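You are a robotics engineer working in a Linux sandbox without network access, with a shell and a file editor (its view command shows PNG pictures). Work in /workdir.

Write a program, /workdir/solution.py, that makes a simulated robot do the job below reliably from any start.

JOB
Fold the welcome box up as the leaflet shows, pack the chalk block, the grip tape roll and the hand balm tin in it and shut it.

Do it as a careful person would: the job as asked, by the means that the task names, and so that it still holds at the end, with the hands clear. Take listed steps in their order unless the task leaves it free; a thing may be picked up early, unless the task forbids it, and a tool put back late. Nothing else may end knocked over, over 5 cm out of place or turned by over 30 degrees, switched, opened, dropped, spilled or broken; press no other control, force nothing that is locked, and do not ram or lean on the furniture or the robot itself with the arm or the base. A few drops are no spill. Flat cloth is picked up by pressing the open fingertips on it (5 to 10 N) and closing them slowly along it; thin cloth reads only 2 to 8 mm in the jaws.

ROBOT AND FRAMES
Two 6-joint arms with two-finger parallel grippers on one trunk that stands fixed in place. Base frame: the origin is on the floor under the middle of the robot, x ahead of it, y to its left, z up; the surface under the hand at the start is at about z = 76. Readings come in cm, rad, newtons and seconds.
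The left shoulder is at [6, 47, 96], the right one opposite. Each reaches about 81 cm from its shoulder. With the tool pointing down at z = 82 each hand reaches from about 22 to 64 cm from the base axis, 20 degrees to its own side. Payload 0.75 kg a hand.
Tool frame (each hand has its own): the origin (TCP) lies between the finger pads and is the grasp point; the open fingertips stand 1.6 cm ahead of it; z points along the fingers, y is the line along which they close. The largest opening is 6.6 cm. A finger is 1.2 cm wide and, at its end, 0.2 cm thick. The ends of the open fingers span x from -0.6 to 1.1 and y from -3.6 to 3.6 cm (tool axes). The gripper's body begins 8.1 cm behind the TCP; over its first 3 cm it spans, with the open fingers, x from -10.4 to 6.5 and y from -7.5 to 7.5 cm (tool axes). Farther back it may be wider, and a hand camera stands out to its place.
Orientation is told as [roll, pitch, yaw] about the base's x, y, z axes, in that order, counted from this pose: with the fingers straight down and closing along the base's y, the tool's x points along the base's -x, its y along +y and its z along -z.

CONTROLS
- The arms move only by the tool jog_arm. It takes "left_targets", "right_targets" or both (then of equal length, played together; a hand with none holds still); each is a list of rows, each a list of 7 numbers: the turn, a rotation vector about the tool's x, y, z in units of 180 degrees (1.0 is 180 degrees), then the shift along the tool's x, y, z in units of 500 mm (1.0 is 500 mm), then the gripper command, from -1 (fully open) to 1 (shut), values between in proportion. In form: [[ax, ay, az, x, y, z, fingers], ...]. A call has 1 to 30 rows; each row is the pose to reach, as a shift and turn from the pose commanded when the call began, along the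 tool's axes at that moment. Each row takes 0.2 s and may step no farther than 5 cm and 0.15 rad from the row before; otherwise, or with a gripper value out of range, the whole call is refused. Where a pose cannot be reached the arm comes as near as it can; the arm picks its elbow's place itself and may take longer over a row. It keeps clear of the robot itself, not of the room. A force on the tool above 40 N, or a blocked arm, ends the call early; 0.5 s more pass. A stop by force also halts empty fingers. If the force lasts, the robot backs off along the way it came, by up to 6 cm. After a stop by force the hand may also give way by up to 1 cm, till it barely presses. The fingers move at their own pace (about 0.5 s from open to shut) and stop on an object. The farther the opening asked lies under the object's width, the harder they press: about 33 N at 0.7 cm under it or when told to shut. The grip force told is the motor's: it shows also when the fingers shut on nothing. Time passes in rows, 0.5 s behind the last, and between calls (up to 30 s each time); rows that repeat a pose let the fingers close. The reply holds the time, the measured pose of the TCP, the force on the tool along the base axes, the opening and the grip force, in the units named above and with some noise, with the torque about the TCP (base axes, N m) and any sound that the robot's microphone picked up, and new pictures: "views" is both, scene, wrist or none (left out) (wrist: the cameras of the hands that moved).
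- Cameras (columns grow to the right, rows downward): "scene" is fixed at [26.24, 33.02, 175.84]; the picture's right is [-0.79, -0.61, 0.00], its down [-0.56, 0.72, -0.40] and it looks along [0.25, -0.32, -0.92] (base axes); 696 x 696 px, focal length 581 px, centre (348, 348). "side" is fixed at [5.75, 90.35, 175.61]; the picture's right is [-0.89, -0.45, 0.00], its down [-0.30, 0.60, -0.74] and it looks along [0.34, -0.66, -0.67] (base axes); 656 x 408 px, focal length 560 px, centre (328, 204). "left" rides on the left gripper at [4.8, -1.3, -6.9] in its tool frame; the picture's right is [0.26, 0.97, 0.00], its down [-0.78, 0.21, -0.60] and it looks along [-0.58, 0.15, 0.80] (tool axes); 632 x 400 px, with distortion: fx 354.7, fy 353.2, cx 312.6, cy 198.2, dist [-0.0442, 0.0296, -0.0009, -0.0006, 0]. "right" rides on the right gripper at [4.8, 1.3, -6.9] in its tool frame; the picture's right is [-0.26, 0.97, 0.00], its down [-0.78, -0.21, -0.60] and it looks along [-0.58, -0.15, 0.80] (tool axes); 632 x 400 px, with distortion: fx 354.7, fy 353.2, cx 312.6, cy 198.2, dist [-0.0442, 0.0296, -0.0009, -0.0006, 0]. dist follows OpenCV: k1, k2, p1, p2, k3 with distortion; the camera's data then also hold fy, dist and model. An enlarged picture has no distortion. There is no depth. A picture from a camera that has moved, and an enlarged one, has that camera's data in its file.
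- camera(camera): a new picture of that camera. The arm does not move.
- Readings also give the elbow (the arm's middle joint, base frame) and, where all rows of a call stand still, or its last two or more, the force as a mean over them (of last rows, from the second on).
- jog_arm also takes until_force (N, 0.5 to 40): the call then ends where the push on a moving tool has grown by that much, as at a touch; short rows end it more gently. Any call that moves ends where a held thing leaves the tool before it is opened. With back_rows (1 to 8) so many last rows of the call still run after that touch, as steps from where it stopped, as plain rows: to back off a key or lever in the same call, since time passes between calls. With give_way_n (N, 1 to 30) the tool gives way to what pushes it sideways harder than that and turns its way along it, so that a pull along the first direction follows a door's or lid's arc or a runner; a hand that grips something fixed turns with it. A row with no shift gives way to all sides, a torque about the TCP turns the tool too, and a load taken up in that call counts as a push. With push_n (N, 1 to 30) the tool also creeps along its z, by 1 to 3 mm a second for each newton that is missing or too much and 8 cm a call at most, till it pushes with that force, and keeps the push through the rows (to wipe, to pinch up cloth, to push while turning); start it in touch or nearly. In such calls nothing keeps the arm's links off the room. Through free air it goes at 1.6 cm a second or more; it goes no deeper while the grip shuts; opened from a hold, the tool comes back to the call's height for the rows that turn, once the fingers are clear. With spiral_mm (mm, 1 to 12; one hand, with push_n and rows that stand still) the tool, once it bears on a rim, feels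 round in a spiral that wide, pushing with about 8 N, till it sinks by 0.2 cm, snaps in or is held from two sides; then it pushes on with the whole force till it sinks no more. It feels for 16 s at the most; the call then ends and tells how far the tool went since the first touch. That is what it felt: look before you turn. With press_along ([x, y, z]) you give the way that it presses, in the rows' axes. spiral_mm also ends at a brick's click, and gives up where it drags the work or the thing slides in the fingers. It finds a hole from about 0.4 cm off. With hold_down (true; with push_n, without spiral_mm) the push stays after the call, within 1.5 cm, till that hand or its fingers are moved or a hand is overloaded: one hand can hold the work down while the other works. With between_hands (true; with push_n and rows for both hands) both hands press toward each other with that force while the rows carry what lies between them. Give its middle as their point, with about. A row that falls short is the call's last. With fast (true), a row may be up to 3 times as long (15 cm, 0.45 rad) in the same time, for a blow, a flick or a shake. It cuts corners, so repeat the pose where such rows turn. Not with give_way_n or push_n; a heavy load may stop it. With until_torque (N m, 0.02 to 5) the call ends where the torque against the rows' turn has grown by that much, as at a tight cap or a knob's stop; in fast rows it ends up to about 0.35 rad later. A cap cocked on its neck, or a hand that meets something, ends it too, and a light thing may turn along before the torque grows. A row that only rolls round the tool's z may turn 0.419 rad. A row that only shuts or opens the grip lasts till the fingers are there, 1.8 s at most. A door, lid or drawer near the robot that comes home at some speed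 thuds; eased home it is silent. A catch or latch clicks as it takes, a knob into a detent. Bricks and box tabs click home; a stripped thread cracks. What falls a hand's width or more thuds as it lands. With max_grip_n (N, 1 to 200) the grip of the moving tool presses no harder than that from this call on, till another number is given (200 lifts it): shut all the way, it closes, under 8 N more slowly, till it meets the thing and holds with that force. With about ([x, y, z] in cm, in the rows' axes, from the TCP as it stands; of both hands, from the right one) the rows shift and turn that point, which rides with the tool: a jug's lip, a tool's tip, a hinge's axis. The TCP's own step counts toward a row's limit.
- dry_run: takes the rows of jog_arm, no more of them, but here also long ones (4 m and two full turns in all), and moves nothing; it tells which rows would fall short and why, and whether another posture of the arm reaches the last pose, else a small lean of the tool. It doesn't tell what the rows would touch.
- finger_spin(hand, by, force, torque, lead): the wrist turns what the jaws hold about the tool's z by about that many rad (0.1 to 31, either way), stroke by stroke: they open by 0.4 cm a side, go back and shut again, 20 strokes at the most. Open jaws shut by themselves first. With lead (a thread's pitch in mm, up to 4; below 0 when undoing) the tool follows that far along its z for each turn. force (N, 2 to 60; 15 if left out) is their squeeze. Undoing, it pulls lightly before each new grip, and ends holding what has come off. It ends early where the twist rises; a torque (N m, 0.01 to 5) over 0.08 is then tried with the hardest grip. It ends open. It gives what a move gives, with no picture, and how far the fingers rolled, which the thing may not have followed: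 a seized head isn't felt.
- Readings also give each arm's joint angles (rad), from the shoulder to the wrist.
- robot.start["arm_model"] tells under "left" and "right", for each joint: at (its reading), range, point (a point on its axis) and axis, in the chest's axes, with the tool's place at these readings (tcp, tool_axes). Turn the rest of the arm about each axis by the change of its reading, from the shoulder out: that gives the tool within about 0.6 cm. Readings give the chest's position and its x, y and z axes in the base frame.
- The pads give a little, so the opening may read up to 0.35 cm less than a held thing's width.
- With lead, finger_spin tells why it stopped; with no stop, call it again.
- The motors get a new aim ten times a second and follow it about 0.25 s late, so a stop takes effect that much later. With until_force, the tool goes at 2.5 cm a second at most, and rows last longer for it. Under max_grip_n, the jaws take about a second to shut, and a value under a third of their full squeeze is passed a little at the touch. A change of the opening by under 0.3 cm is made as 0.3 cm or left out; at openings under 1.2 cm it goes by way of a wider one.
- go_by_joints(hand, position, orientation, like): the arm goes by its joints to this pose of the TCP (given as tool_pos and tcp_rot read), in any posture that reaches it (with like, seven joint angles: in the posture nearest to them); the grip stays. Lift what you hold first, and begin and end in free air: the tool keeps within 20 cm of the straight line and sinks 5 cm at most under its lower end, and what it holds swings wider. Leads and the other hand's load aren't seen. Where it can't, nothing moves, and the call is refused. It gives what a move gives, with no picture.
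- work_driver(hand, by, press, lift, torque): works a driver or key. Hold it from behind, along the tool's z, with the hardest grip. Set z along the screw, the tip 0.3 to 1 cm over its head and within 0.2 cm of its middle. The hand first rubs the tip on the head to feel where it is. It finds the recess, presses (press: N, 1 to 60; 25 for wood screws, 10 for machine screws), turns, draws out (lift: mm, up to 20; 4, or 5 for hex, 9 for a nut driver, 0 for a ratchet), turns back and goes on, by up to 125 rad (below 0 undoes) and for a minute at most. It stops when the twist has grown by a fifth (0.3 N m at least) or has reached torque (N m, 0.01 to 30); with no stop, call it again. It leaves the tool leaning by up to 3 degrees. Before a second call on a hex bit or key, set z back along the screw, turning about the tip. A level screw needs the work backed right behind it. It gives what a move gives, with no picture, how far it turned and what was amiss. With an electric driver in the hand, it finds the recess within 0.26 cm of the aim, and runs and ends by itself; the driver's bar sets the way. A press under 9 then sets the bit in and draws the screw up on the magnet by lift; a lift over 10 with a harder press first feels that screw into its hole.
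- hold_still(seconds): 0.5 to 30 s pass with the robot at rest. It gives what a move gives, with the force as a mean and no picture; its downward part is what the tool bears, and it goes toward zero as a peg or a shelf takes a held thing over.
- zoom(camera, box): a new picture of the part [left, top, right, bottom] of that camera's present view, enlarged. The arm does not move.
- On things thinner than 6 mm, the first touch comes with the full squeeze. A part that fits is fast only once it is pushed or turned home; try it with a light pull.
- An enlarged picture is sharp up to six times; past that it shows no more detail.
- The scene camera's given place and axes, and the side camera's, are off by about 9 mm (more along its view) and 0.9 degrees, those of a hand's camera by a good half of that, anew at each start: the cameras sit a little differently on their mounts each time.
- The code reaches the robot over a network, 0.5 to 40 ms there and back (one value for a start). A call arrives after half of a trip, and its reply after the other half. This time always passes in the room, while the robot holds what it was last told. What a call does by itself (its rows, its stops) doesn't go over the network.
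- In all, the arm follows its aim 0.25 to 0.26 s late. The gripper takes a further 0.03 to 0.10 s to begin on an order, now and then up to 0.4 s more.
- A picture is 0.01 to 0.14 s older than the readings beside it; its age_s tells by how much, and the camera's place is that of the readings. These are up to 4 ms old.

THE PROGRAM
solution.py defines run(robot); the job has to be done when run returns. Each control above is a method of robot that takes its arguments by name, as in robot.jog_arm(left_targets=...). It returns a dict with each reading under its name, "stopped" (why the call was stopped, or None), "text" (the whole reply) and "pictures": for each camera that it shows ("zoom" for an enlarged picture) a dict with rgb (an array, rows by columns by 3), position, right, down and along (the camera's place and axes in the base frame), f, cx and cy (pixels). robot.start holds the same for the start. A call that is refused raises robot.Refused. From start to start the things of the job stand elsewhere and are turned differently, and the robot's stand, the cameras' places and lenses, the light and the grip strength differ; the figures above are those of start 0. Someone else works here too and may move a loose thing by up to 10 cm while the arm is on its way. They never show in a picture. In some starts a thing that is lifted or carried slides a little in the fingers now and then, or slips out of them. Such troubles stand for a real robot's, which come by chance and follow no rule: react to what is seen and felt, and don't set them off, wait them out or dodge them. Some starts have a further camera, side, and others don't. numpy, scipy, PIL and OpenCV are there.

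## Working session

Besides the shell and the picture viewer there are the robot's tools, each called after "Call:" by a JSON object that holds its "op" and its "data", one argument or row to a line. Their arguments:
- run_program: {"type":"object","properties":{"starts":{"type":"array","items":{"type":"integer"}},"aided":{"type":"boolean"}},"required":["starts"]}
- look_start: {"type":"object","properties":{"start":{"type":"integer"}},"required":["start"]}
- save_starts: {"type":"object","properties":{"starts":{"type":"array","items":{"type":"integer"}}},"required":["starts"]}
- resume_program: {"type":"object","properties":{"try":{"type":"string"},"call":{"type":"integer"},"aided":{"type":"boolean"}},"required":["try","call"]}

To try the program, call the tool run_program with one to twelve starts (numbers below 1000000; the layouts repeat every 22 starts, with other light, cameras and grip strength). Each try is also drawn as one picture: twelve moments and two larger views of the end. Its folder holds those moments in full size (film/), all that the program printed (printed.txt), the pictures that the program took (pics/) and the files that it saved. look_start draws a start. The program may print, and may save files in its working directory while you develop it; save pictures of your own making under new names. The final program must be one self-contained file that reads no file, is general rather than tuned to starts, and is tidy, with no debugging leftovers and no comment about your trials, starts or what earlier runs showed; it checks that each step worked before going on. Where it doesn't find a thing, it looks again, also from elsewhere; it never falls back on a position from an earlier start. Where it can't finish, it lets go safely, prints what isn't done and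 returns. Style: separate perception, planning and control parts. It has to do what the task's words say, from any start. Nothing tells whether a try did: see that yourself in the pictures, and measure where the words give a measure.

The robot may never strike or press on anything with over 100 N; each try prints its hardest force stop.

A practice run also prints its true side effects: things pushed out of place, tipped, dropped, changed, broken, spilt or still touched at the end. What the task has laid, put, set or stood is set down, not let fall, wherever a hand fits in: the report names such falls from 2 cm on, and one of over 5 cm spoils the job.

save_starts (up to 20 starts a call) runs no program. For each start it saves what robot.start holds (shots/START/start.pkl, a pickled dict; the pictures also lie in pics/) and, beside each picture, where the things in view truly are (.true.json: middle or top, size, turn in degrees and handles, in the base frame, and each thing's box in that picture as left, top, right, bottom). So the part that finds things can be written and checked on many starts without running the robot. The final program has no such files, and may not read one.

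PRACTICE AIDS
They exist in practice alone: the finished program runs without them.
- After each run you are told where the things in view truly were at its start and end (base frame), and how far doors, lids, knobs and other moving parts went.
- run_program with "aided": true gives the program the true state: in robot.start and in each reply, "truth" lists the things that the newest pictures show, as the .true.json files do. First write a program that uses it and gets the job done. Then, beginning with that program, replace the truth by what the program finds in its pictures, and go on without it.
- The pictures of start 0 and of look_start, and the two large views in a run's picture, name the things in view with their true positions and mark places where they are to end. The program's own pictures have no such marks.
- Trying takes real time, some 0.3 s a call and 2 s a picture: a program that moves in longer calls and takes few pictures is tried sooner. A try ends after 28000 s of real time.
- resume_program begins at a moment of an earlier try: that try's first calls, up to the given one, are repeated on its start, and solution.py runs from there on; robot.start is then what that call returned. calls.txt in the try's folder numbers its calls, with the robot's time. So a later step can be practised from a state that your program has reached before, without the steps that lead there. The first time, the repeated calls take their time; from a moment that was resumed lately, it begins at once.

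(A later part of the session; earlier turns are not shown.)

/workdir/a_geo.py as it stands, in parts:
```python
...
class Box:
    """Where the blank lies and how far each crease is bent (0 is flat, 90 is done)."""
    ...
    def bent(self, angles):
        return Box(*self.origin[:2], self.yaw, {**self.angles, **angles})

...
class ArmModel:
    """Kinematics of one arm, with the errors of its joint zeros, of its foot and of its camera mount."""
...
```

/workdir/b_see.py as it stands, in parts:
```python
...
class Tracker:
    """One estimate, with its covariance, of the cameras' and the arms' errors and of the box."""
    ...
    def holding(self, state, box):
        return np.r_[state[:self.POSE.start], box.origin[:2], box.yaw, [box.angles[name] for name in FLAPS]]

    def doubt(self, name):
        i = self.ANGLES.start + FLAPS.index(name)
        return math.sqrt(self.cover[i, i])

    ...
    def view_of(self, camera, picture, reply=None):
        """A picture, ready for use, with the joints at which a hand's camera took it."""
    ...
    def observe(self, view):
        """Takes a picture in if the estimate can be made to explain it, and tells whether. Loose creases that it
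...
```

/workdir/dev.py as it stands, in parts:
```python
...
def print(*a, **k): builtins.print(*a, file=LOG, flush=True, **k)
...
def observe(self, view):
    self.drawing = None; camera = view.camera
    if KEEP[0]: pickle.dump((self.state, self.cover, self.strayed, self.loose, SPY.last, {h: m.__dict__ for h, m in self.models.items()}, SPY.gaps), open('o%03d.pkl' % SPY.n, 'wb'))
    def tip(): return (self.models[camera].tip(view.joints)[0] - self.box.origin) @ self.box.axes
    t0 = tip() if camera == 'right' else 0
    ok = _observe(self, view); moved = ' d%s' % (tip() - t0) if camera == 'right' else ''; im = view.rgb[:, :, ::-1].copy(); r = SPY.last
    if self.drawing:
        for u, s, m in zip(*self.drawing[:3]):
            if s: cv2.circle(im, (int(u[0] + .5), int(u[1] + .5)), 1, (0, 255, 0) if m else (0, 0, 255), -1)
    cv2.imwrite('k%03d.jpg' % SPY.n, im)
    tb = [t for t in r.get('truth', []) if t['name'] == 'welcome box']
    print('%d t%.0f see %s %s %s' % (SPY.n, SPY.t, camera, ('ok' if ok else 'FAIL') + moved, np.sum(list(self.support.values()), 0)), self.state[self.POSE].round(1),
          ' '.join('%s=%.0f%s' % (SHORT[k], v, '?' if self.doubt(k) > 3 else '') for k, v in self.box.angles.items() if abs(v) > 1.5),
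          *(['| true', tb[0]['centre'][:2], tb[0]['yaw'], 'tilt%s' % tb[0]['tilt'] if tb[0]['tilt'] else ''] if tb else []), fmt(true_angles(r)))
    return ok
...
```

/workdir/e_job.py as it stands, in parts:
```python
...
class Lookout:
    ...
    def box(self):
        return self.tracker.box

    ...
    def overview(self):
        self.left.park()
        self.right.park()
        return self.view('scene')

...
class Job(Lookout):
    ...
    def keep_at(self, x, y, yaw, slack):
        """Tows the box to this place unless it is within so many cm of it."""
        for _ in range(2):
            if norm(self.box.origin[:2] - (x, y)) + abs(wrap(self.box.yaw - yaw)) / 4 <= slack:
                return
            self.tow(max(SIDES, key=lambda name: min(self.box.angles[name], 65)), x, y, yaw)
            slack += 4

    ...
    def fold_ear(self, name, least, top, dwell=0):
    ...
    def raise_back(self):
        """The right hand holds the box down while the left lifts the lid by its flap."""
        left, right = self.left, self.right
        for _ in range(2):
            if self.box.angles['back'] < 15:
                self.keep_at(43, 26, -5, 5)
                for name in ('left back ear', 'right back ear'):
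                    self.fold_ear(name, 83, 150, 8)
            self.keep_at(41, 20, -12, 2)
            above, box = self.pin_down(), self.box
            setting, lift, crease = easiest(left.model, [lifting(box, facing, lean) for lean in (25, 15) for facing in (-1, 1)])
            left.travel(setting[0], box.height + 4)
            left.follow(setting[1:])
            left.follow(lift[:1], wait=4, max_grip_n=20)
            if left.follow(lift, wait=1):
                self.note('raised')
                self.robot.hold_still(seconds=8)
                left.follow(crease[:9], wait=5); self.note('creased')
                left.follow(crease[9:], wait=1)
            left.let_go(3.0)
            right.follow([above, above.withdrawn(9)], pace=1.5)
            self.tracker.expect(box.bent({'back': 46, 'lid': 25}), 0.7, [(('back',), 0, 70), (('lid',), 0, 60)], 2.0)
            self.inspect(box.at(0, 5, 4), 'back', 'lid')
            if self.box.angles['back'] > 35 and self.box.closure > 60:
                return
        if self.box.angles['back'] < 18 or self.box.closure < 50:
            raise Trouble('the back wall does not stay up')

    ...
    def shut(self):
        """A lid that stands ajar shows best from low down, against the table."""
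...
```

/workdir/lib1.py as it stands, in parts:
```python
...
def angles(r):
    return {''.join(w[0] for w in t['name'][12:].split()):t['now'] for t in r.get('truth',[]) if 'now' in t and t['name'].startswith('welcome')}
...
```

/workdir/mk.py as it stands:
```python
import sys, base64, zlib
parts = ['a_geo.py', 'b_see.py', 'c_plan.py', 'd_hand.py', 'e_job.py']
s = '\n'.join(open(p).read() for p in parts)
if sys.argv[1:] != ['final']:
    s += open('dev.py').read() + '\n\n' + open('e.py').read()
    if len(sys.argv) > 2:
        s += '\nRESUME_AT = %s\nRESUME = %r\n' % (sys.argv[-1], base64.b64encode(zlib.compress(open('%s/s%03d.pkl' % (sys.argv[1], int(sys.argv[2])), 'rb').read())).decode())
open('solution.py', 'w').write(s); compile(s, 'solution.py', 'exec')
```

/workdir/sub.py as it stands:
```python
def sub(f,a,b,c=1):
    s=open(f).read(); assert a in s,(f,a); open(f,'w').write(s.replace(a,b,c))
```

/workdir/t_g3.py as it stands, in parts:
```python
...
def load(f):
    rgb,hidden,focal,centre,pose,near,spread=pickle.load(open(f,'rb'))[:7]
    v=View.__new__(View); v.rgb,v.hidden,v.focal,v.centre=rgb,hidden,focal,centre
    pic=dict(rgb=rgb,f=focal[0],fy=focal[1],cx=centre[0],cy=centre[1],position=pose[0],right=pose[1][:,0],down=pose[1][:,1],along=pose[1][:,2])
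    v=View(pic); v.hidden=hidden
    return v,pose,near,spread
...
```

Call:
{"op": "resume_program", "data": {
  "try": "075_start53",
  "call": 486,
  "aided": true
}}

```text
start 53: the program ran to its end; ended at 1446 s after 133 calls; force stops 0; side effects: none; picture: runs/077_start53/film.png
truly, at the start (base frame, cm): welcome box middle [56.7, 30.2, 76.1], turned -22.0 degrees; chalk block middle [40.5, 9.0, 78.3], turned -87.0 degrees; welcome box inside top [56.7, 30.4, 76.3], turned -22.0 degrees; grip tape roll middle [40.4, 0.0, 78.1], turned -91.0 degrees; hand balm tin middle [40.3, -9.0, 78.1], turned -91.0 degrees; goods board middle [40.4, 0.0, 76.4], turned -91.0 degrees; welcome box left side middle [46.6, 34.3, 76.1], turned to 0.0 degrees (shut 90.0, open 0.0); welcome box left front ear middle [43.1, 25.4, 76.1], turned to -0.0 degrees (shut 90.0, open 0.0); welcome box left back ear middle [50.1, 42.8, 76.1], turned to 0.0 degrees (shut 90.0, open 0.0); welcome box front wall middle [53.2, 21.6, 76.1], turned to -0.0 degrees (shut 90.0, open 0.0); welcome box wall top middle [52.3, 19.3, 76.1], turned to 0.0 degrees (shut 90.0, open 0.0); welcome box inner wall middle [51.3, 17.0, 76.1], turned to 0.0 degrees (shut 90.0, open 0.0); welcome box back wall middle [60.2, 38.9, 76.1], turned to -0.0 degrees (shut 90.0, open 0.0); welcome box left lid wing middle [54.5, 51.0, 76.1], turned to 0.0 degrees (shut 90.0, open 0.0); welcome box lid middle [63.5, 47.0, 76.1], turned to -0.0 degrees (shut 90.0, open 0.0); welcome box right side middle [66.7, 26.2, 76.1], turned to -0.0 degrees (shut 90.0, open 0.0)
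truly, at the end (base frame, cm): welcome box middle [41.5, 20.3, 76.1], turned -10.0 degrees; chalk block middle [41.9, 23.3, 77.7], turned -9.0 degrees; welcome box inside top [41.5, 20.5, 76.3], turned -10.0 degrees; grip tape roll middle [45.7, 18.1, 77.5], turned -47.0 degrees; hand balm tin middle [36.1, 19.9, 77.5], turned -42.0 degrees; welcome box left lid wing middle [33.4, 22.2, 78.5], turned to 87.6 degrees (shut 90.0, open 0.0); welcome box left side middle [32.9, 21.8, 78.3], turned to 89.7 degrees (shut 90.0, open 0.0); welcome box left back ear middle [36.5, 28.1, 78.3], turned to 89.3 degrees (shut 90.0, open 0.0); welcome box lid middle [41.6, 21.0, 80.1], turned to 95.6 degrees (shut 90.0, open 0.0); welcome box back wall middle [42.7, 27.5, 78.3], turned to 87.2 degrees (shut 90.0, open 0.0); welcome box wall top middle [40.3, 13.5, 80.4], turned to 93.3 degrees (shut 90.0, open 0.0); welcome box lid flap middle [40.5, 14.4, 78.1], turned to 83.9 degrees (shut 90.0, open 0.0); welcome box inner wall middle [40.4, 13.9, 78.3], turned to 85.7 degrees (shut 90.0, open 0.0); welcome box front wall middle [40.3, 13.2, 78.3], turned to 89.3 degrees (shut 90.0, open 0.0); welcome box right back ear middle [48.7, 26.0, 78.3], turned to 89.3 degrees (shut 90.0, open 0.0); welcome box right lid wing middle [49.7, 19.4, 78.5], turned to 87.5 degrees (shut 90.0, open 0.0)
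truly, parts that move: welcome box left side turns from 90 (shut) to 0 (open) degrees: 0 at the start, 0 to 89.7 on the way, 89.7 at the end; welcome box left front ear turns from 90 (shut) to 0 (open) degrees: -0 at the start, -0 to 89.8 on the way, 89.5 at the end; welcome box left back ear turns from 90 (shut) to 0 (open) degrees: 0 at the start, 0 to 90.1 on the way, 89.3 at the end; welcome box front wall turns from 90 (shut) to 0 (open) degrees: -0 at the start, -0 to 89.7 on the way, 89.3 at the end; welcome box wall top turns from 90 (shut) to 0 (open) degrees: 0 at the start, 0 to 93.3 on the way, 93.3 at the end; welcome box inner wall turns from 90 (shut) to 0 (open) degrees: 0 at the start, 0 to 93.9 on the way, 85.7 at the end; welcome box back wall turns from 90 (shut) to 0 (open) degrees: -0 at the start, -0.8 to 90.6 on the way, 87.2 at the end; welcome box left lid wing turns from 90 (shut) to 0 (open) degrees: 0 at the start, 0 to 88 on the way, 87.6 at the end
```

```bash
cd /workdir; cat > c.sh <<'E'
#!/bin/bash
# c.sh RUN_START [from-pattern] : compact log
sed -n "/${2:-.}/,\$p" runs/$1/log.txt | sed 's/ front=89 top=88 inner=92 / /; s/[lr]s=[0-9]* \?//g; s/[lr][fb]e=[0-9]* \?//g; s/[lr]w=[0-9?]* \?//g; s/front=[0-9]* \?//' | grep -v "${X:-zzz}" | cut -c1-${W:-140} | head -${N:-40}
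E
chmod +x c.sh; N=18 ./c.sh 077_start53; X=" lag " N=50 ./c.sh 077_start53 " over "
```

```text
resume off [ 1.03 -0.48  0.  ] 0 {}
   490 l lag [-0.04 -0.01  0.21] F [2.6, -0.5, 5.4] w 2.64 gf 0.1
   491 l lag [ 0.19 -0.2   0.17] F [-6.2, 5.5, 4.4] w 0.23 gf 16.8
   492 l lag [ 0.16 -0.39  0.18] F [9.3, -9.1, -3.6] w 0.23 gf 16.7
   493 l lag [0.13 0.02 0.05] F [-0.5, 0.8, -8.8] w 2.41 gf 0.0
   494 l lag [0.02 0.15 0.06] F [-1.1, 2.2, -8.9] w 2.41 gf 0.0
496 t1194 see left ok [221 226] [43.2 25.7 -6.2] flap=57 | true [43.5, 25.2] -7.0  top=85 inner=94 
   498 l lag [-0.04 -0.03 -0.01] F [3.2, -1.2, 5.4] w 2.46 gf 0.1
   499 l lag [-0.02 -0.02 -0.06] F [-8.7, 5.7, 3.8] w 0.2 gf 17.3
   500 l lag [ 0.11  0.24 -0.05] F [-8.6, 10.0, 3.5] w 0.23 gf 17.2
   501 l lag [0.08 0.18 0.05] F [2.7, -4.2, -8.6] w 2.41 gf 0.1
   502 l lag [ 0.19  0.11 -0.08] F [-2.1, -0.1, -8.4] w 2.41 gf 0.0
504 t1212 see left ok [202 207] [ 41.2  20.9 -10.9] flap=57 | true [41.5, 20.4] -11.0  top=85 inner=94 
509 t1226 see right ok d[-0.   -0.02 -0.02] [118 120] [ 41.3  20.9 -10.9] flap=57 | true [41.5, 20.4] -11.0  top=85 inner=94 
   510 r lag [-0.1  -0.11  0.13] F [-14.6, -19.8, 2.9] w 1.71 gf 0.1
   511 r lag [-0.01  0.03  0.5 ] F [-7.3, -9.2, 6.7] w 1.71 gf 0.1
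   512 r lag [ 0.04 -0.    0.36] F [-12.8, -16.8, 25.2] w 1.77 gf 1.8
   514 l lag [ 0.12 -0.03  0.05] F [-9.5, -3.1, 6.0] w 2.17 gf 0.0
530 over  flap=47 lid=22 back=47 top=93 inner=86
533 sight scene hand  [40.21 -9.5  76.9 ] 0 box [  3.95 -30.09] | true [40.2, -10.2, 78.1] -91.0 
533 sight scene grip  [40.32 -0.5  76.9 ] 0 box [  2.62 -21.18] | true [40.4, -1.2, 78.1] -91.0 
533 sight scene chalk [39.21  5.53 76.9 ] 92 box [  0.56 -15.4 ] | true [39.4, 5.0, 78.3] -87.0 
536 sight left chalk [39.29  5.48 76.9 ] 93 box [  0.65 -15.44] | true [39.4, 5.0, 78.3] -87.0 
539 note taken [41.3, 20.4, 76.1] -10.0 0 top=93 inner=86 back=47 
542 note laid [41.3, 20.4, 76.1] -10.0 0 back=47 inner=86 top=93 lid=22 
547 t1312 see left ok [193 201] [41.2 20.8 -9.3] back=47 lid=21 flap=49 | true [41.3, 20.4] -10.0  flap=47 lid=22 top=93 inner=86 back=47
548 sight left chalk [41.48 23.77 76.3 ] -8 box [-0.17  2.96] | true [41.7, 23.4, 77.7] -9.0 
550 sight left grip  [40.3  -0.76 76.9 ] 0 box [  2.63 -21.44] | true [40.4, -1.2, 78.1] -91.0 
553 note taken [41.3, 20.4, 76.1] -10.0 0 top=93 inner=86 back=47
556 note laid [41.3, 20.4, 76.1] -10.0 0 inner=86 top=93 back=47 lid=22
561 t1336 see left ok [202 213] [41.2 20.9 -9.3] back=47 lid=22 flap=49 | true [41.3, 20.4] -10.0  flap=47 lid=22 top=93 inner=86 back=47
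562 sight left grip  [45.35 18.77 76.3 ] 0 box [ 4.47 -1.37] | true [45.6, 18.3, 77.5] -47.0 
564 sight left hand  [40.25 -9.97 76.9 ] 0 box [  4.11 -30.56] | true [40.2, -10.2, 78.1] -91.0 
567 note taken [41.3, 20.4, 76.1] -10.0 0 top=93 inner=86 
570 note laid [41.3, 20.4, 76.1] -10.0 0 inner=86 top=93 back=47 lid=22
575 t1361 see left ok [211 217] [41.2 20.8 -9.3] back=47 lid=22 flap=49 | true [41.3, 20.4] -10.0  flap=47 lid=22 top=93 inner=86 back=47
576 sight left hand  [35.84 20.57 76.3 ] 0 box [-5.23 -1.12] | true [36.0, 20.2, 77.5] -42.0 
581 t1377 see right ok d[ 0.1  -0.01  0.  ] [164 165] [41.1 20.9 -9.4] back=48 lid=21 flap=48 | true [41.3, 20.4] -10.0  top=93 inner=86 bac
586 note lid 62 [41.3, 20.4, 76.1] -10.0 0 top=93 inner=86 back=91 lid=66 flap=47 
589 note flap in [41.3, 20.6, 76.1] -10.0 0 flap=112 top=93 back=85 lid=75 inner=86 
592 note lowered [41.4, 20.6, 76.1] -10.0 0 flap=111 top=93 back=85 inner=86 lid=75 
595 note lowered [41.4, 20.6, 76.1] -10.0 0 flap=112 top=93 back=85 inner=86 lid=79 
598 note lowered [41.5, 20.6, 76.1] -10.0 0 top=93 flap=116 inner=86 back=86 lid=83 
603 note settled [41.5, 20.6, 76.1] -10.0 0 top=93 flap=118 inner=86 back=86 lid=82 
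605 note deeper [41.5, 20.6, 76.1] -10.0 0 top=93 flap=125 inner=86 back=88 lid=81 
608 note off [41.5, 20.3, 76.1] -10.0 0 back=86 lid=86 top=93 flap=90 inner=86 
610 note pressed [41.5, 20.3, 76.1] -10.0 0 top=93 inner=86 flap=84 back=87 lid=95 
618 t1444 see left ok [288 290] [41.4 20.6 -9.3] top=88 inner=92 back=87 lid=95 flap=63? | true [41.5, 20.3] -10.0  lid=96 back=87 top=93 fl
619 over  lid=96 back=87 top=93 flap=84 inner=86 
```

```bash
cd /workdir && python3 - <<'E'
from sub import sub
sub('e_job.py','''            if self.box.angles['back'] < 15:
                self.keep_at(43, 26, -5, 5)
                for name in ('left back ear', 'right back ear'):
                    self.fold_ear(name, 83, 150, 8)
''','''            for name in ('left back ear', 'right back ear'):
                if self.box.angles['back'] < 15 and self.box.angles[name] < 82:
                    self.keep_at(43, 26, -5, 5)
                    self.fold_ear(name, 83, 150, 8)
''')
E
cat > e.py <<'E'
def trial(job):
    global pinning
    old = pinning
    pinning = lambda box, tilt, inward=0.0: old(box, tilt, inward + OFF)
    job.raise_back(); overview(job)
    if job.box.angles['back'] < 40: job.shut(); overview(job)
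OFF = 0.6
E
python3 mk.py runs/075_start53 486
```

```text
(no output)
```

Call:
{"op": "resume_program", "data": {
  "try": "075_start53",
  "call": 486,
  "aided": true
}}

```text
start 53: the program ran to its end; ended at 1246 s after 30 calls; force stops 0; side effects: none; picture: runs/078_start53/film.png
truly, at the start (base frame, cm): welcome box middle [56.7, 30.2, 76.1], turned -22.0 degrees; chalk block middle [40.5, 9.0, 78.3], turned -87.0 degrees; welcome box inside top [56.7, 30.4, 76.3], turned -22.0 degrees; grip tape roll middle [40.4, 0.0, 78.1], turned -91.0 degrees; hand balm tin middle [40.3, -9.0, 78.1], turned -91.0 degrees; goods board middle [40.4, 0.0, 76.4], turned -91.0 degrees; welcome box left side middle [46.6, 34.3, 76.1], turned to 0.0 degrees (shut 90.0, open 0.0); welcome box left front ear middle [43.1, 25.4, 76.1], turned to -0.0 degrees (shut 90.0, open 0.0); welcome box left back ear middle [50.1, 42.8, 76.1], turned to 0.0 degrees (shut 90.0, open 0.0); welcome box front wall middle [53.2, 21.6, 76.1], turned to -0.0 degrees (shut 90.0, open 0.0); welcome box wall top middle [52.3, 19.3, 76.1], turned to 0.0 degrees (shut 90.0, open 0.0); welcome box inner wall middle [51.3, 17.0, 76.1], turned to 0.0 degrees (shut 90.0, open 0.0); welcome box back wall middle [60.2, 38.9, 76.1], turned to -0.0 degrees (shut 90.0, open 0.0); welcome box left lid wing middle [54.5, 51.0, 76.1], turned to 0.0 degrees (shut 90.0, open 0.0); welcome box lid middle [63.5, 47.0, 76.1], turned to -0.0 degrees (shut 90.0, open 0.0); welcome box right side middle [66.7, 26.2, 76.1], turned to -0.0 degrees (shut 90.0, open 0.0)
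truly, at the end (base frame, cm): welcome box middle [41.4, 20.2, 76.2], turned -11.0 degrees; chalk block middle [39.4, 4.9, 78.3], turned -87.0 degrees; welcome box inside top [41.4, 20.3, 76.3], turned -11.0 degrees; grip tape roll middle [40.3, -1.4, 78.1], turned -91.0 degrees; hand balm tin middle [40.1, -10.4, 78.1], turned -91.0 degrees; welcome box lid flap middle [44.3, 35.0, 92.7], turned to 47.1 degrees (shut 90.0, open 0.0); welcome box lid middle [43.9, 33.0, 85.1], turned to 24.6 degrees (shut 90.0, open 0.0); welcome box left lid wing middle [35.6, 33.3, 86.0], turned to 88.0 degrees (shut 90.0, open 0.0); welcome box right lid wing middle [51.8, 30.1, 86.0], turned to 87.1 degrees (shut 90.0, open 0.0); welcome box back wall middle [43.1, 28.8, 77.6], turned to 41.3 degrees (shut 90.0, open 0.0); welcome box left back ear middle [36.6, 28.2, 78.3], turned to 85.7 degrees (shut 90.0, open 0.0); welcome box right back ear middle [48.9, 25.8, 78.3], turned to 85.8 degrees (shut 90.0, open 0.0); welcome box left side middle [32.9, 21.8, 78.3], turned to 89.9 degrees (shut 90.0, open 0.0); welcome box right side middle [49.9, 18.5, 78.3], turned to 89.9 degrees (shut 90.0, open 0.0); welcome box wall top middle [40.1, 13.4, 80.4], turned to 95.5 degrees (shut 90.0, open 0.0); welcome box inner wall middle [40.2, 13.8, 78.3], turned to 83.5 degrees (shut 90.0, open 0.0)
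truly, parts that move: welcome box left side turns from 90 (shut) to 0 (open) degrees: 0 at the start, 0 to 89.9 on the way, 89.9 at the end; welcome box left front ear turns from 90 (shut) to 0 (open) degrees: -0 at the start, -0 to 89.5 on the way, 89.5 at the end; welcome box left back ear turns from 90 (shut) to 0 (open) degrees: 0 at the start, 0 to 86.7 on the way, 85.7 at the end; welcome box front wall turns from 90 (shut) to 0 (open) degrees: -0 at the start, -0 to 89.4 on the way, 89.3 at the end; welcome box wall top turns from 90 (shut) to 0 (open) degrees: 0 at the start, 0 to 95.7 on the way, 95.5 at the end; welcome box inner wall turns from 90 (shut) to 0 (open) degrees: 0 at the start, 0 to 93.9 on the way, 83.5 at the end; welcome box back wall turns from 90 (shut) to 0 (open) degrees: -0 at the start, -0.6 to 83.7 on the way, 41.3 at the end; welcome box left lid wing turns from 90 (shut) to 0 (open) degrees: 0 at the start, 0 to 88 on the way, 88 at the end
```

```bash
cd /workdir; X=" l lag " N=70 W=130 ./c.sh 078_start53; grep -h -A2 "see right ok" runs/075_start*/log.txt | grep -B1 "r lag.*, 2[0-9]\.[0-9]\] w 0.0" | grep lag | paste - - | cut -c1-150
```

```text
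resume off [ 1.03 -0.48  0.  ] 0 {}
493 t1188 see right ok d[ 0.    0.01 -0.02] [127 133] [ 41.3  20.9 -10.6] flap=57 | true [41.5, 20.4] -11.0  top=85 inner=94 
   494 r lag [-0.06 -0.15  0.02] F [-13.3, -18.6, 3.5] w 1.71 gf 0.1
   495 r lag [0.1  0.15 0.39] F [-9.4, -13.6, 5.4] w 1.68 gf 0.1
   496 r lag [ 0.1  -0.01  0.21] F [-6.5, -7.3, 22.6] w 1.71 gf 0.5
502 note raised [41.5, 20.3, 76.3] -11.0 1 flap=40 top=96 inner=83 lid=29 back=80
505 note creased [41.5, 20.3, 76.1] -12.0 0 flap=44 top=96 inner=83 lid=55 
   509 r lag [0.23 0.02 0.16] F [10.5, 14.4, -4.1] w 1.71 gf 0.0
513 t1241 see left ok [221 274] [ 41.2  20.6 -10.6] back=15? lid=46? flap=57 | true [41.4, 20.2] -11.0  flap=47 lid=25 back=41 top
515 t1246 see left ok [279 321] [ 41.2  20.6 -10.6] back=40 lid=25 flap=54 | true [41.4, 20.2] -11.0  flap=47 lid=25 back=41 top=9
516 over  flap=47 lid=25 back=41 top=96 inner=84
   566 r lag [ 0.03 -0.05  0.  ] F [-13.2, -16.9, 3.5] w 0.0 gf 23.5	   567 r lag [-0.   -0.15 -0.16] F [7.6, 7.8, 24.8] w 0.0 gf 23.8
   453 r lag [-0.03 -0.17  0.15] F [-12.6, -17.6, 4.2] w 0.0 gf 26.0	   454 r lag [-0.08 -0.17 -0.22] F [-10.6, -16.5, 23.9] w 0.0 gf 25.8
   519 r lag [-0.09 -0.16  0.07] F [-12.8, -17.0, 3.2] w 0.0 gf 26.3	   520 r lag [-0.15 -0.19 -0.11] F [-5.1, -7.8, 24.9] w 0.0 gf 25.8
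   492 r lag [ 0.15 -0.1  -0.02] F [-12.2, -15.8, 3.0] w 0.0 gf 26.0	   493 r lag [ 0.05 -0.17 -0.33] F [-2.5, -4.0, 24.5] w 0.0 gf 26.0
   547 r lag [-0.01 -0.17  0.08] F [-7.5, -15.9, 6.7] w 0.0 gf 25.5	   548 r lag [ 0.13 -0.23 -0.13] F [-3.7, -8.9, 24.9] w 0.0 gf 25.5
   495 r lag [-0.02 -0.03  0.14] F [-10.6, -16.8, 3.2] w 0.0 gf 20.5	   496 r lag [ 0.11 -0.33 -0.23] F [-10.0, -15.0, 26.9] w 0.0 gf 20.7
   492 r lag [-0.04 -0.1  -0.01] F [-14.1, -16.4, 4.5] w 0.0 gf 22.0	   493 r lag [0.18 0.15 0.16] F [5.0, 6.0, 22.2] w 0.0 gf 22.8
   516 r lag [-0.11 -0.25 -0.05] F [-11.8, -17.0, 4.2] w 0.0 gf 22.6	   517 r lag [ 0.07 -0.34  0.01] F [-4.8, -7.3, 26.8] w 0.0 gf 21.3
   539 r lag [ 0.01 -0.1   0.13] F [-13.3, -19.4, 2.7] w 0.0 gf 21.3	   540 r lag [ 0.16 -0.37  0.02] F [-3.4, -5.3, 25.3] w 0.0 gf 21.7
   575 r lag [ 0.09 -0.01  0.08] F [-11.4, -18.5, 2.9] w 0.0 gf 22.6	   576 r lag [ 0.22 -0.15  0.18] F [11.4, 20.6, 23.9] w 0.0 gf 22.0
   598 r lag [-0.   -0.05 -0.13] F [-11.8, -19.2, 2.9] w 0.0 gf 22.1	   599 r lag [-0.    0.02  0.19] F [-1.7, 0.1, 24.1] w 0.0 gf 21.8
   621 r lag [-0.13 -0.16  0.07] F [-12.5, -16.2, 2.8] w 0.0 gf 21.8	   622 r lag [-0.11 -0.18  0.04] F [-9.6, -11.6, 26.2] w 0.0 gf 21.3
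   649 r lag [ 0.1   0.04 -0.03] F [-14.2, -17.0, 3.5] w 0.0 gf 20.1	   650 r lag [-0.13  0.26  0.13] F [-8.6, -9.7, 24.2] w 0.0 gf 20.6
   669 r lag [ 0.09 -0.16  0.05] F [-8.8, -15.2, 5.2] w 0.0 gf 21.9	   670 r lag [ 0.3  -0.34  0.02] F [-1.8, -4.9, 24.8] w 0.0 gf 21.9
   692 r lag [-0.1  -0.11 -0.03] F [-13.8, -15.7, 3.4] w 0.0 gf 21.3	   693 r lag [-0.05  0.01  0.13] F [-4.4, -5.7, 25.6] w 0.0 gf 21.7
   603 r lag [-0.2  -0.12 -0.08] F [-8.8, -13.2, 4.1] w 0.0 gf 25.6	   604 r lag [-0.29 -0.06 -0.15] F [-12.4, -15.4, 24.0] w 0.0 gf 24.5
   460 r lag [-0.07 -0.06  0.05] F [-12.9, -16.5, 2.5] w 0.0 gf 22.9	   461 r lag [-0.17 -0.22 -0.43] F [5.2, 5.8, 23.2] w 0.0 gf 23.0
   486 r lag [ 0.05 -0.04 -0.  ] F [-12.7, -17.0, 2.7] w 0.0 gf 18.2	   487 r lag [-0.04  0.02  0.08] F [-2.0, -5.4, 26.9] w 0.0 gf 17.8
   571 r lag [-0.08 -0.02  0.18] F [-7.4, -10.2, 3.1] w 0.0 gf 25.8	   572 r lag [-0.19 -0.01 -0.14] F [-2.9, -5.5, 24.6] w 0.0 gf 25.6
```

```bash
cd /workdir && sed -i 's/^OFF = .*/OFF = 1.2/' e.py && python3 mk.py runs/075_start53 486
```

```text
(no output)
```

Call:
{"op": "resume_program", "data": {
  "try": "075_start53",
  "call": 486,
  "aided": true
}}

```text
start 53: the program ran to its end; ended at 1254 s after 33 calls; force stops 0; side effects: none; picture: runs/079_start53/film.png
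truly, at the start (base frame, cm): welcome box middle [56.7, 30.2, 76.1], turned -22.0 degrees; chalk block middle [40.5, 9.0, 78.3], turned -87.0 degrees; welcome box inside top [56.7, 30.4, 76.3], turned -22.0 degrees; grip tape roll middle [40.4, 0.0, 78.1], turned -91.0 degrees; hand balm tin middle [40.3, -9.0, 78.1], turned -91.0 degrees; goods board middle [40.4, 0.0, 76.4], turned -91.0 degrees; welcome box left side middle [46.6, 34.3, 76.1], turned to 0.0 degrees (shut 90.0, open 0.0); welcome box left front ear middle [43.1, 25.4, 76.1], turned to -0.0 degrees (shut 90.0, open 0.0); welcome box left back ear middle [50.1, 42.8, 76.1], turned to 0.0 degrees (shut 90.0, open 0.0); welcome box front wall middle [53.2, 21.6, 76.1], turned to -0.0 degrees (shut 90.0, open 0.0); welcome box wall top middle [52.3, 19.3, 76.1], turned to 0.0 degrees (shut 90.0, open 0.0); welcome box inner wall middle [51.3, 17.0, 76.1], turned to 0.0 degrees (shut 90.0, open 0.0); welcome box back wall middle [60.2, 38.9, 76.1], turned to -0.0 degrees (shut 90.0, open 0.0); welcome box left lid wing middle [54.5, 51.0, 76.1], turned to 0.0 degrees (shut 90.0, open 0.0); welcome box lid middle [63.5, 47.0, 76.1], turned to -0.0 degrees (shut 90.0, open 0.0); welcome box right side middle [66.7, 26.2, 76.1], turned to -0.0 degrees (shut 90.0, open 0.0)
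truly, at the end (base frame, cm): welcome box middle [41.4, 20.2, 76.2], turned -11.0 degrees; chalk block middle [39.4, 4.9, 78.3], turned -87.0 degrees; welcome box inside top [41.4, 20.4, 76.3], turned -11.0 degrees; grip tape roll middle [40.3, -1.3, 78.1], turned -91.0 degrees; hand balm tin middle [40.1, -10.3, 78.1], turned -91.0 degrees; welcome box lid flap middle [44.2, 34.8, 92.9], turned to 47.2 degrees (shut 90.0, open 0.0); welcome box lid middle [43.8, 32.9, 85.3], turned to 22.4 degrees (shut 90.0, open 0.0); welcome box left lid wing middle [35.5, 33.1, 86.2], turned to 88.0 degrees (shut 90.0, open 0.0); welcome box right lid wing middle [51.7, 30.0, 86.2], turned to 87.1 degrees (shut 90.0, open 0.0); welcome box wall top middle [40.1, 13.5, 80.4], turned to 95.4 degrees (shut 90.0, open 0.0); welcome box inner wall middle [40.2, 13.8, 78.3], turned to 83.6 degrees (shut 90.0, open 0.0); welcome box front wall middle [40.1, 13.1, 78.3], turned to 89.3 degrees (shut 90.0, open 0.0); welcome box left side middle [32.9, 21.8, 78.3], turned to 89.9 degrees (shut 90.0, open 0.0); welcome box left back ear middle [36.6, 28.2, 78.3], turned to 86.0 degrees (shut 90.0, open 0.0); welcome box right side middle [49.9, 18.6, 78.3], turned to 89.8 degrees (shut 90.0, open 0.0); welcome box right back ear middle [48.8, 25.9, 78.3], turned to 86.0 degrees (shut 90.0, open 0.0)
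truly, parts that move: welcome box left side turns from 90 (shut) to 0 (open) degrees: 0 at the start, 0 to 89.9 on the way, 89.9 at the end; welcome box left front ear turns from 90 (shut) to 0 (open) degrees: -0 at the start, -0 to 89.5 on the way, 89.5 at the end; welcome box left back ear turns from 90 (shut) to 0 (open) degrees: 0 at the start, 0 to 86 on the way, 86 at the end; welcome box front wall turns from 90 (shut) to 0 (open) degrees: -0 at the start, -0 to 89.3 on the way, 89.3 at the end; welcome box wall top turns from 90 (shut) to 0 (open) degrees: 0 at the start, 0 to 95.4 on the way, 95.4 at the end; welcome box inner wall turns from 90 (shut) to 0 (open) degrees: 0 at the start, 0 to 93.9 on the way, 83.6 at the end; welcome box back wall turns from 90 (shut) to 0 (open) degrees: -0 at the start, -0.5 to 90.5 on the way, 44.3 at the end; welcome box left lid wing turns from 90 (shut) to 0 (open) degrees: 0 at the start, 0 to 88 on the way, 88 at the end
```

```bash
cd /workdir; X=" l lag " N=70 W=130 ./c.sh 079_start53
```

```text
resume off [ 1.03 -0.48  0.  ] 0 {}
493 t1188 see right ok d[ 0.01  0.   -0.03] [128 136] [ 41.3  20.9 -10.6] flap=57 | true [41.5, 20.4] -11.0  top=85 inner=94 
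   494 r lag [ 0.03 -0.14  0.03] F [-13.8, -19.9, 3.3] w 1.71 gf 0.1
   495 r lag [-0.03  0.16  0.11] F [-14.3, -18.2, 4.6] w 1.71 gf 0.1
   496 r lag [-0.05  0.02 -0.09] F [0.2, 1.1, 21.7] w 1.68 gf 0.0
502 note raised [41.5, 20.3, 76.2] -11.0 0 flap=42 top=95 inner=84 lid=19 back=88 
505 note creased [41.5, 20.3, 76.1] -11.0 0 flap=45 top=95 inner=84 lid=52 back=54
   509 r lag [ 0.23 -0.02  0.08] F [11.7, 15.8, -5.5] w 1.71 gf 0.0
513 t1241 see left ok [223 275] [ 41.2  20.6 -10.4] back=8? lid=52? flap=57 | true [41.4, 20.2] -11.0  flap=47 lid=22 back=44 top=
515 t1246 see left ok [203 283] [ 41.2  20.6 -10.5] back=10? lid=51? flap=57 | true [41.4, 20.2] -11.0  flap=47 lid=22 back=44 top
518 t1254 see left ok [116 143] [ 41.2  20.6 -10.4] back=40 lid=27 flap=57 | true [41.4, 20.2] -11.0  flap=47 lid=22 top=95 inner=
519 over  flap=47 lid=22 top=95 inner=84 
```

```bash
cd /workdir && cat t_obs.py; sed -n '/^def likeliest_bend/,/^class /p' b_see.py; grep -h -m1 -A8 "note creased" runs/07[457]_start*/log.txt | grep " see left" | sed 's/ front=89 top=88 inner=92 / /; s/[lr]s=[0-9]* \?//g; s/[lr][fb]e=[0-9]* \?//g; s/[lr]w=[0-9?]* \?//g' | cut -c1-120 | head -30
```

```text
# offline: replay pictures of a run through the tracker
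import pickle,sys,json,time,cv2,numpy as np
exec(''.join(open(f).read() for f in ('a_geo.py','b_see.py')))
np.set_printoptions(precision=2,suppress=True,linewidth=200)
def load(run,n,cam):
    j=json.load(open(f'{run}/pics/{n:03d}_{cam}.json')); return j,cv2.imread(f'{run}/pics/{n:03d}_{cam}.png')[:,:,::-1].copy()
if __name__=='__main__': print(load('runs/025_start0',43,'left')[0])
def likeliest_bend(view, pose, box, choices):
    """Of several settings of the same creases, the one whose drawing is most like the picture."""
    moving = carried_by(choices[0])
    evidence = np.clip((view.blue - 0.08) / 0.1, -1, 1) * (1 - view.hidden)
    rest = paint(view, pose, box, [name for name in PANELS if name not in moving])
    return max(choices, key=lambda angles: (paint(view, pose, box.bent(angles), moving, rest)[1] * evidence).sum())


class TableMap:
472 t1181 see left ok [207 210] [ 40.9  19.8 -11.2] back=46 lid=21 flap=49 | true [39.9, 19.8] -11.0  flap=47 lid=22 bac
591 t1485 see left ok [232 242] [40.7 19.6 -8.1] back=5 lid=42 flap=52 | true [40.8, 19.4] -8.0  flap=46 lid=49 top=86 i
593 t1490 see left ok [242 251] [40.7 19.6 -8.1] back=3 lid=44 flap=50 | true [40.8, 19.4] -8.0  flap=46 lid=49 top=86 i
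512 t1289 see left ok [230 238] [41.2 19.8 -6.9] back=45 lid=22 flap=49 | true [41.1, 19.7] -7.0  flap=49 lid=21 back=46
529 t1318 see left ok [246 253] [ 40.9  20.2 -11.1] back=48 lid=23 flap=47 | true [41.4, 19.9] -11.0  flap=46 lid=24 bac
516 t1289 see left ok [235 245] [ 41.   20.2 -10.6] back=47 lid=22 flap=46 | true [41.5, 20.3] -11.0  flap=45 lid=22 bac
614 t1540 see left ok [201 209] [40.6 19.4 -8.6] back=43 lid=19 flap=52 | true [41.1, 19.2] -9.0  flap=50 lid=19 back=44
540 t1323 see left ok [256 259] [ 41.2  20.3 -11.1] back=47 lid=23 flap=47 | true [40.4, 20.2] -11.0  flap=45 lid=24 bac
496 t1225 see left ok [222 234] [ 41.1  20.2 -10.2] back=46 lid=23 flap=46 | true [40.8, 20.5] -10.0  flap=45 lid=23 bac
447 t1110 see left ok [252 265] [ 40.8  20.3 -11.2] back=47 lid=22 flap=50 | true [41.0, 19.7] -11.0  flap=48 lid=24 bac
484 t1229 see left ok [233 238] [ 41.3  20.2 -10.8] back=46 lid=24 flap=46 | true [41.2, 20.5] -11.0  flap=45 lid=24 bac
491 t1220 see left ok [241 297] [ 41.1  20.1 -10. ] back=49 lid=20 flap=50 | true [40.8, 19.9] -11.0  flap=46 lid=23 bac
518 t1294 see left ok [233 239] [41.5 19.9 -7. ] back=43 lid=11 flap=48 | true [41.4, 20.3] -6.0  flap=46 lid=10 back=45
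520 t1299 see left ok [249 256] [41.5 19.9 -7. ] back=43 lid=13 flap=45 | true [41.4, 20.3] -6.0  flap=46 lid=10 back=45
584 t1448 see left ok [245 259] [ 41.2  19.8 -12. ] back=46 lid=20 flap=50 | true [41.2, 20.0] -12.0  flap=47 lid=20 bac
471 t1172 see left ok [202 204] [ 40.8  20.4 -10.1] back=49 lid=20 flap=49 | true [39.9, 20.6] -10.0  flap=45 lid=23 bac
537 t1371 see left ok [245 257] [ 41.1  20.1 -12. ] back=50 lid=18 flap=51 | true [41.4, 19.8] -12.0  flap=45 lid=22 bac
510 t1260 see left ok [201 212] [ 40.9  20.2 -10.1] back=49 lid=20 flap=50 | true [40.9, 20.5] -10.0  flap=44 lid=24 bac
565 t1438 see left ok [241 246] [41.2 21.1 -8.8] back=45 lid=23 flap=46 | true [41.1, 20.7] -9.0  flap=45 lid=22 back=46
513 t1292 see left ok [231 242] [41.1 20.5 -9.8] back=47 lid=21 flap=49 | true [41.0, 19.9] -10.0  flap=48 lid=22 top=86
510 t1240 see left ok [252 262] [ 41.2  20.2 -10.2] back=21 lid=32 flap=50 | true [41.4, 19.8] -11.0  flap=47 lid=35 top
500 t1258 see left ok [204 213] [41.1 20.2 -7.2] back=46 lid=20 flap=49 | true [41.6, 20.0] -7.0  flap=46 lid=22 back=46
502 t1263 see left ok [284 300] [41.  20.1 -7.1] back=45 lid=22 flap=47 | true [41.6, 20.0] -7.0  flap=46 lid=22 back=46
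621 t1558 see left ok [237 241] [ 41.   19.9 -12.1] back=46 lid=20 flap=49 | true [40.1, 20.2] -12.0  flap=48 lid=21 bac
478 t1166 see left ok [192 204] [ 41.2  20.2 -11.1] back=52 lid=17 flap=53 | true [41.3, 19.9] -11.0  flap=45 lid=23 top
480 t1171 see left ok [327 345] [ 41.2  20.2 -11.1] front=90 top=88 inner=92 back=48 lid=23 flap=47 | true [41.3, 19.9] 
504 t1228 see left ok [207 216] [ 41.2  20.2 -10.6] back=48 lid=20 flap=51 | true [41.3, 19.8] -11.0  flap=49 lid=22 bac
589 t1489 see left ok [241 247] [ 41.1  20.  -11. ] back=46 lid=23 flap=49 | true [41.5, 19.9] -11.0  flap=48 lid=22 bac
529 t1279 see left ok [263 267] [41.1 20.8 -9.2] back=47 lid=21 flap=49 | true [41.3, 20.4] -10.0  flap=47 lid=22 back=4
```

View /workdir/runs/079_start53/k513.jpg

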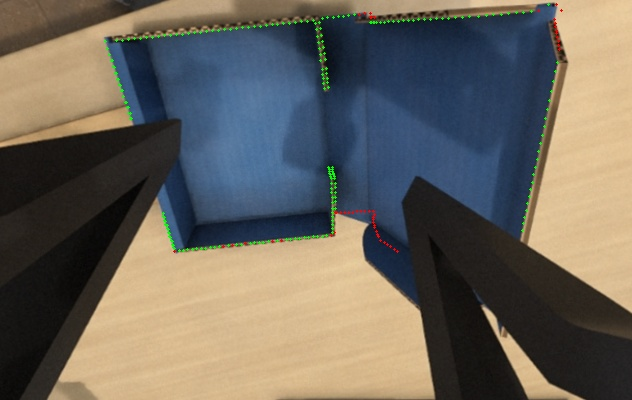

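```bash
cd /workdir && cat > t_rep.py <<'E'
import pickle,sys,time,glob,re
exec(''.join(open(f).read() for f in ('a_geo.py','b_see.py')))
np.set_printoptions(precision=2,suppress=True,linewidth=200)
def replay(run,n,change=None):
    state,cover,strayed,loose,r,md,gaps=pickle.load(open('runs/%s/o%03d.pkl'%(run,n),'rb'))
    models={}
    for h,d in md.items(): m=ArmModel.__new__(ArmModel); m.__dict__.update(d); models[h]=m
    t=Tracker(models,Box(0,0,0)); t.state,t.cover,t.strayed,t.loose=state,cover,strayed,loose
    if change: change(t)
    cam=list(r['pictures'])[0]; v=t.view_of(cam,r['pictures'][cam],gaps); ok=t.observe(v)
    return t,ok
def show(t,ok,names=('back','lid','flap')): return '%s %s '%(ok,np.sum(list(t.support.values()),0))+' '.join('%s=%.0f%s'%(k,t.box.angles[k],'?'*(t.doubt(k)>3)) for k in names)
if __name__=='__main__':
    def ch(t): t.state=t.holding(t.state,t.box.bent({'flap':47}))
    C=[('078_start53',513),('079_start53',513)]
    for d in sorted(glob.glob('runs/07[45]_start*')):
        m=re.search(r'note creased.*?\n(\d+) t\d+ see left',open(d+'/log.txt').read(),re.S)
        if m: C.append((d[5:],int(m[1])))
    for run,n in C: print(run,n,show(*replay(run,n)),'|',show(*replay(run,n,ch)))
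E
python3 t_rep.py
```

```text
078_start53 513 True [221 274] back=15? lid=46? flap=57 | True [270 276] back=40 lid=26 flap=48
079_start53 513 True [223 275] back=8? lid=52? flap=57 | True [228 266] back=33 lid=34 flap=47
074_start22 472 True [207 210] back=46 lid=21 flap=49 | True [205 208] back=45 lid=24 flap=47
074_start27 591 True [232 242] back=5 lid=42 flap=52 | True [237 241] back=0 lid=47 flap=47
074_start29 512 True [230 238] back=45 lid=22 flap=49 | True [219 228] back=45 lid=23 flap=49
074_start30 529 True [246 253] back=48 lid=23 flap=47 | True [235 240] back=47 lid=24 flap=46
074_start32 516 True [235 245] back=47 lid=22 flap=46 | True [231 239] back=46 lid=23 flap=46
074_start33 614 True [201 209] back=43 lid=19 flap=52 | True [204 211] back=42 lid=22 flap=49
074_start34 540 True [256 259] back=47 lid=23 flap=47 | True [246 249] back=46 lid=24 flap=46
074_start37 496 True [222 234] back=46 lid=23 flap=46 | True [216 230] back=46 lid=22 flap=45
074_start38 447 True [252 265] back=47 lid=22 flap=50 | True [247 253] back=46 lid=25 flap=48
074_start39 484 True [233 238] back=46 lid=24 flap=46 | True [236 240] back=46 lid=25 flap=45
074_start40 491 True [241 297] back=49 lid=20 flap=50 | True [244 286] back=47 lid=24 flap=46
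074_start43 518 True [233 239] back=43 lid=11 flap=48 | True [239 245] back=44 lid=11 flap=45
075_start45 584 True [245 259] back=46 lid=20 flap=50 | True [245 254] back=45 lid=22 flap=47
075_start46 471 True [202 204] back=49 lid=20 flap=49 | True [205 206] back=47 lid=24 flap=45
075_start47 537 True [245 257] back=50 lid=18 flap=51 | True [259 264] back=46 lid=23 flap=46
075_start48 510 True [201 212] back=49 lid=20 flap=50 | True [209 217] back=45 lid=25 flap=45
075_start49 565 True [241 246] back=45 lid=23 flap=46 | True [255 261] back=45 lid=23 flap=45
075_start50 513 True [231 242] back=47 lid=21 flap=49 | True [233 243] back=46 lid=23 flap=48
075_start53 510 True [252 262] back=21 lid=32 flap=50 | True [244 250] back=20 lid=35 flap=48
075_start55 500 True [204 213] back=46 lid=20 flap=49 | True [190 200] back=46 lid=22 flap=47
075_start57 621 True [237 241] back=46 lid=20 flap=49 | True [236 244] back=46 lid=21 flap=48
075_start58 478 True [192 204] back=52 lid=17 flap=53 | True [205 205] back=47 lid=24 flap=45
075_start63 504 True [207 216] back=48 lid=20 flap=51 | True [219 226] back=46 lid=23 flap=48
075_start64 589 True [241 247] back=46 lid=23 flap=49 | True [242 245] back=45 lid=24 flap=48
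```

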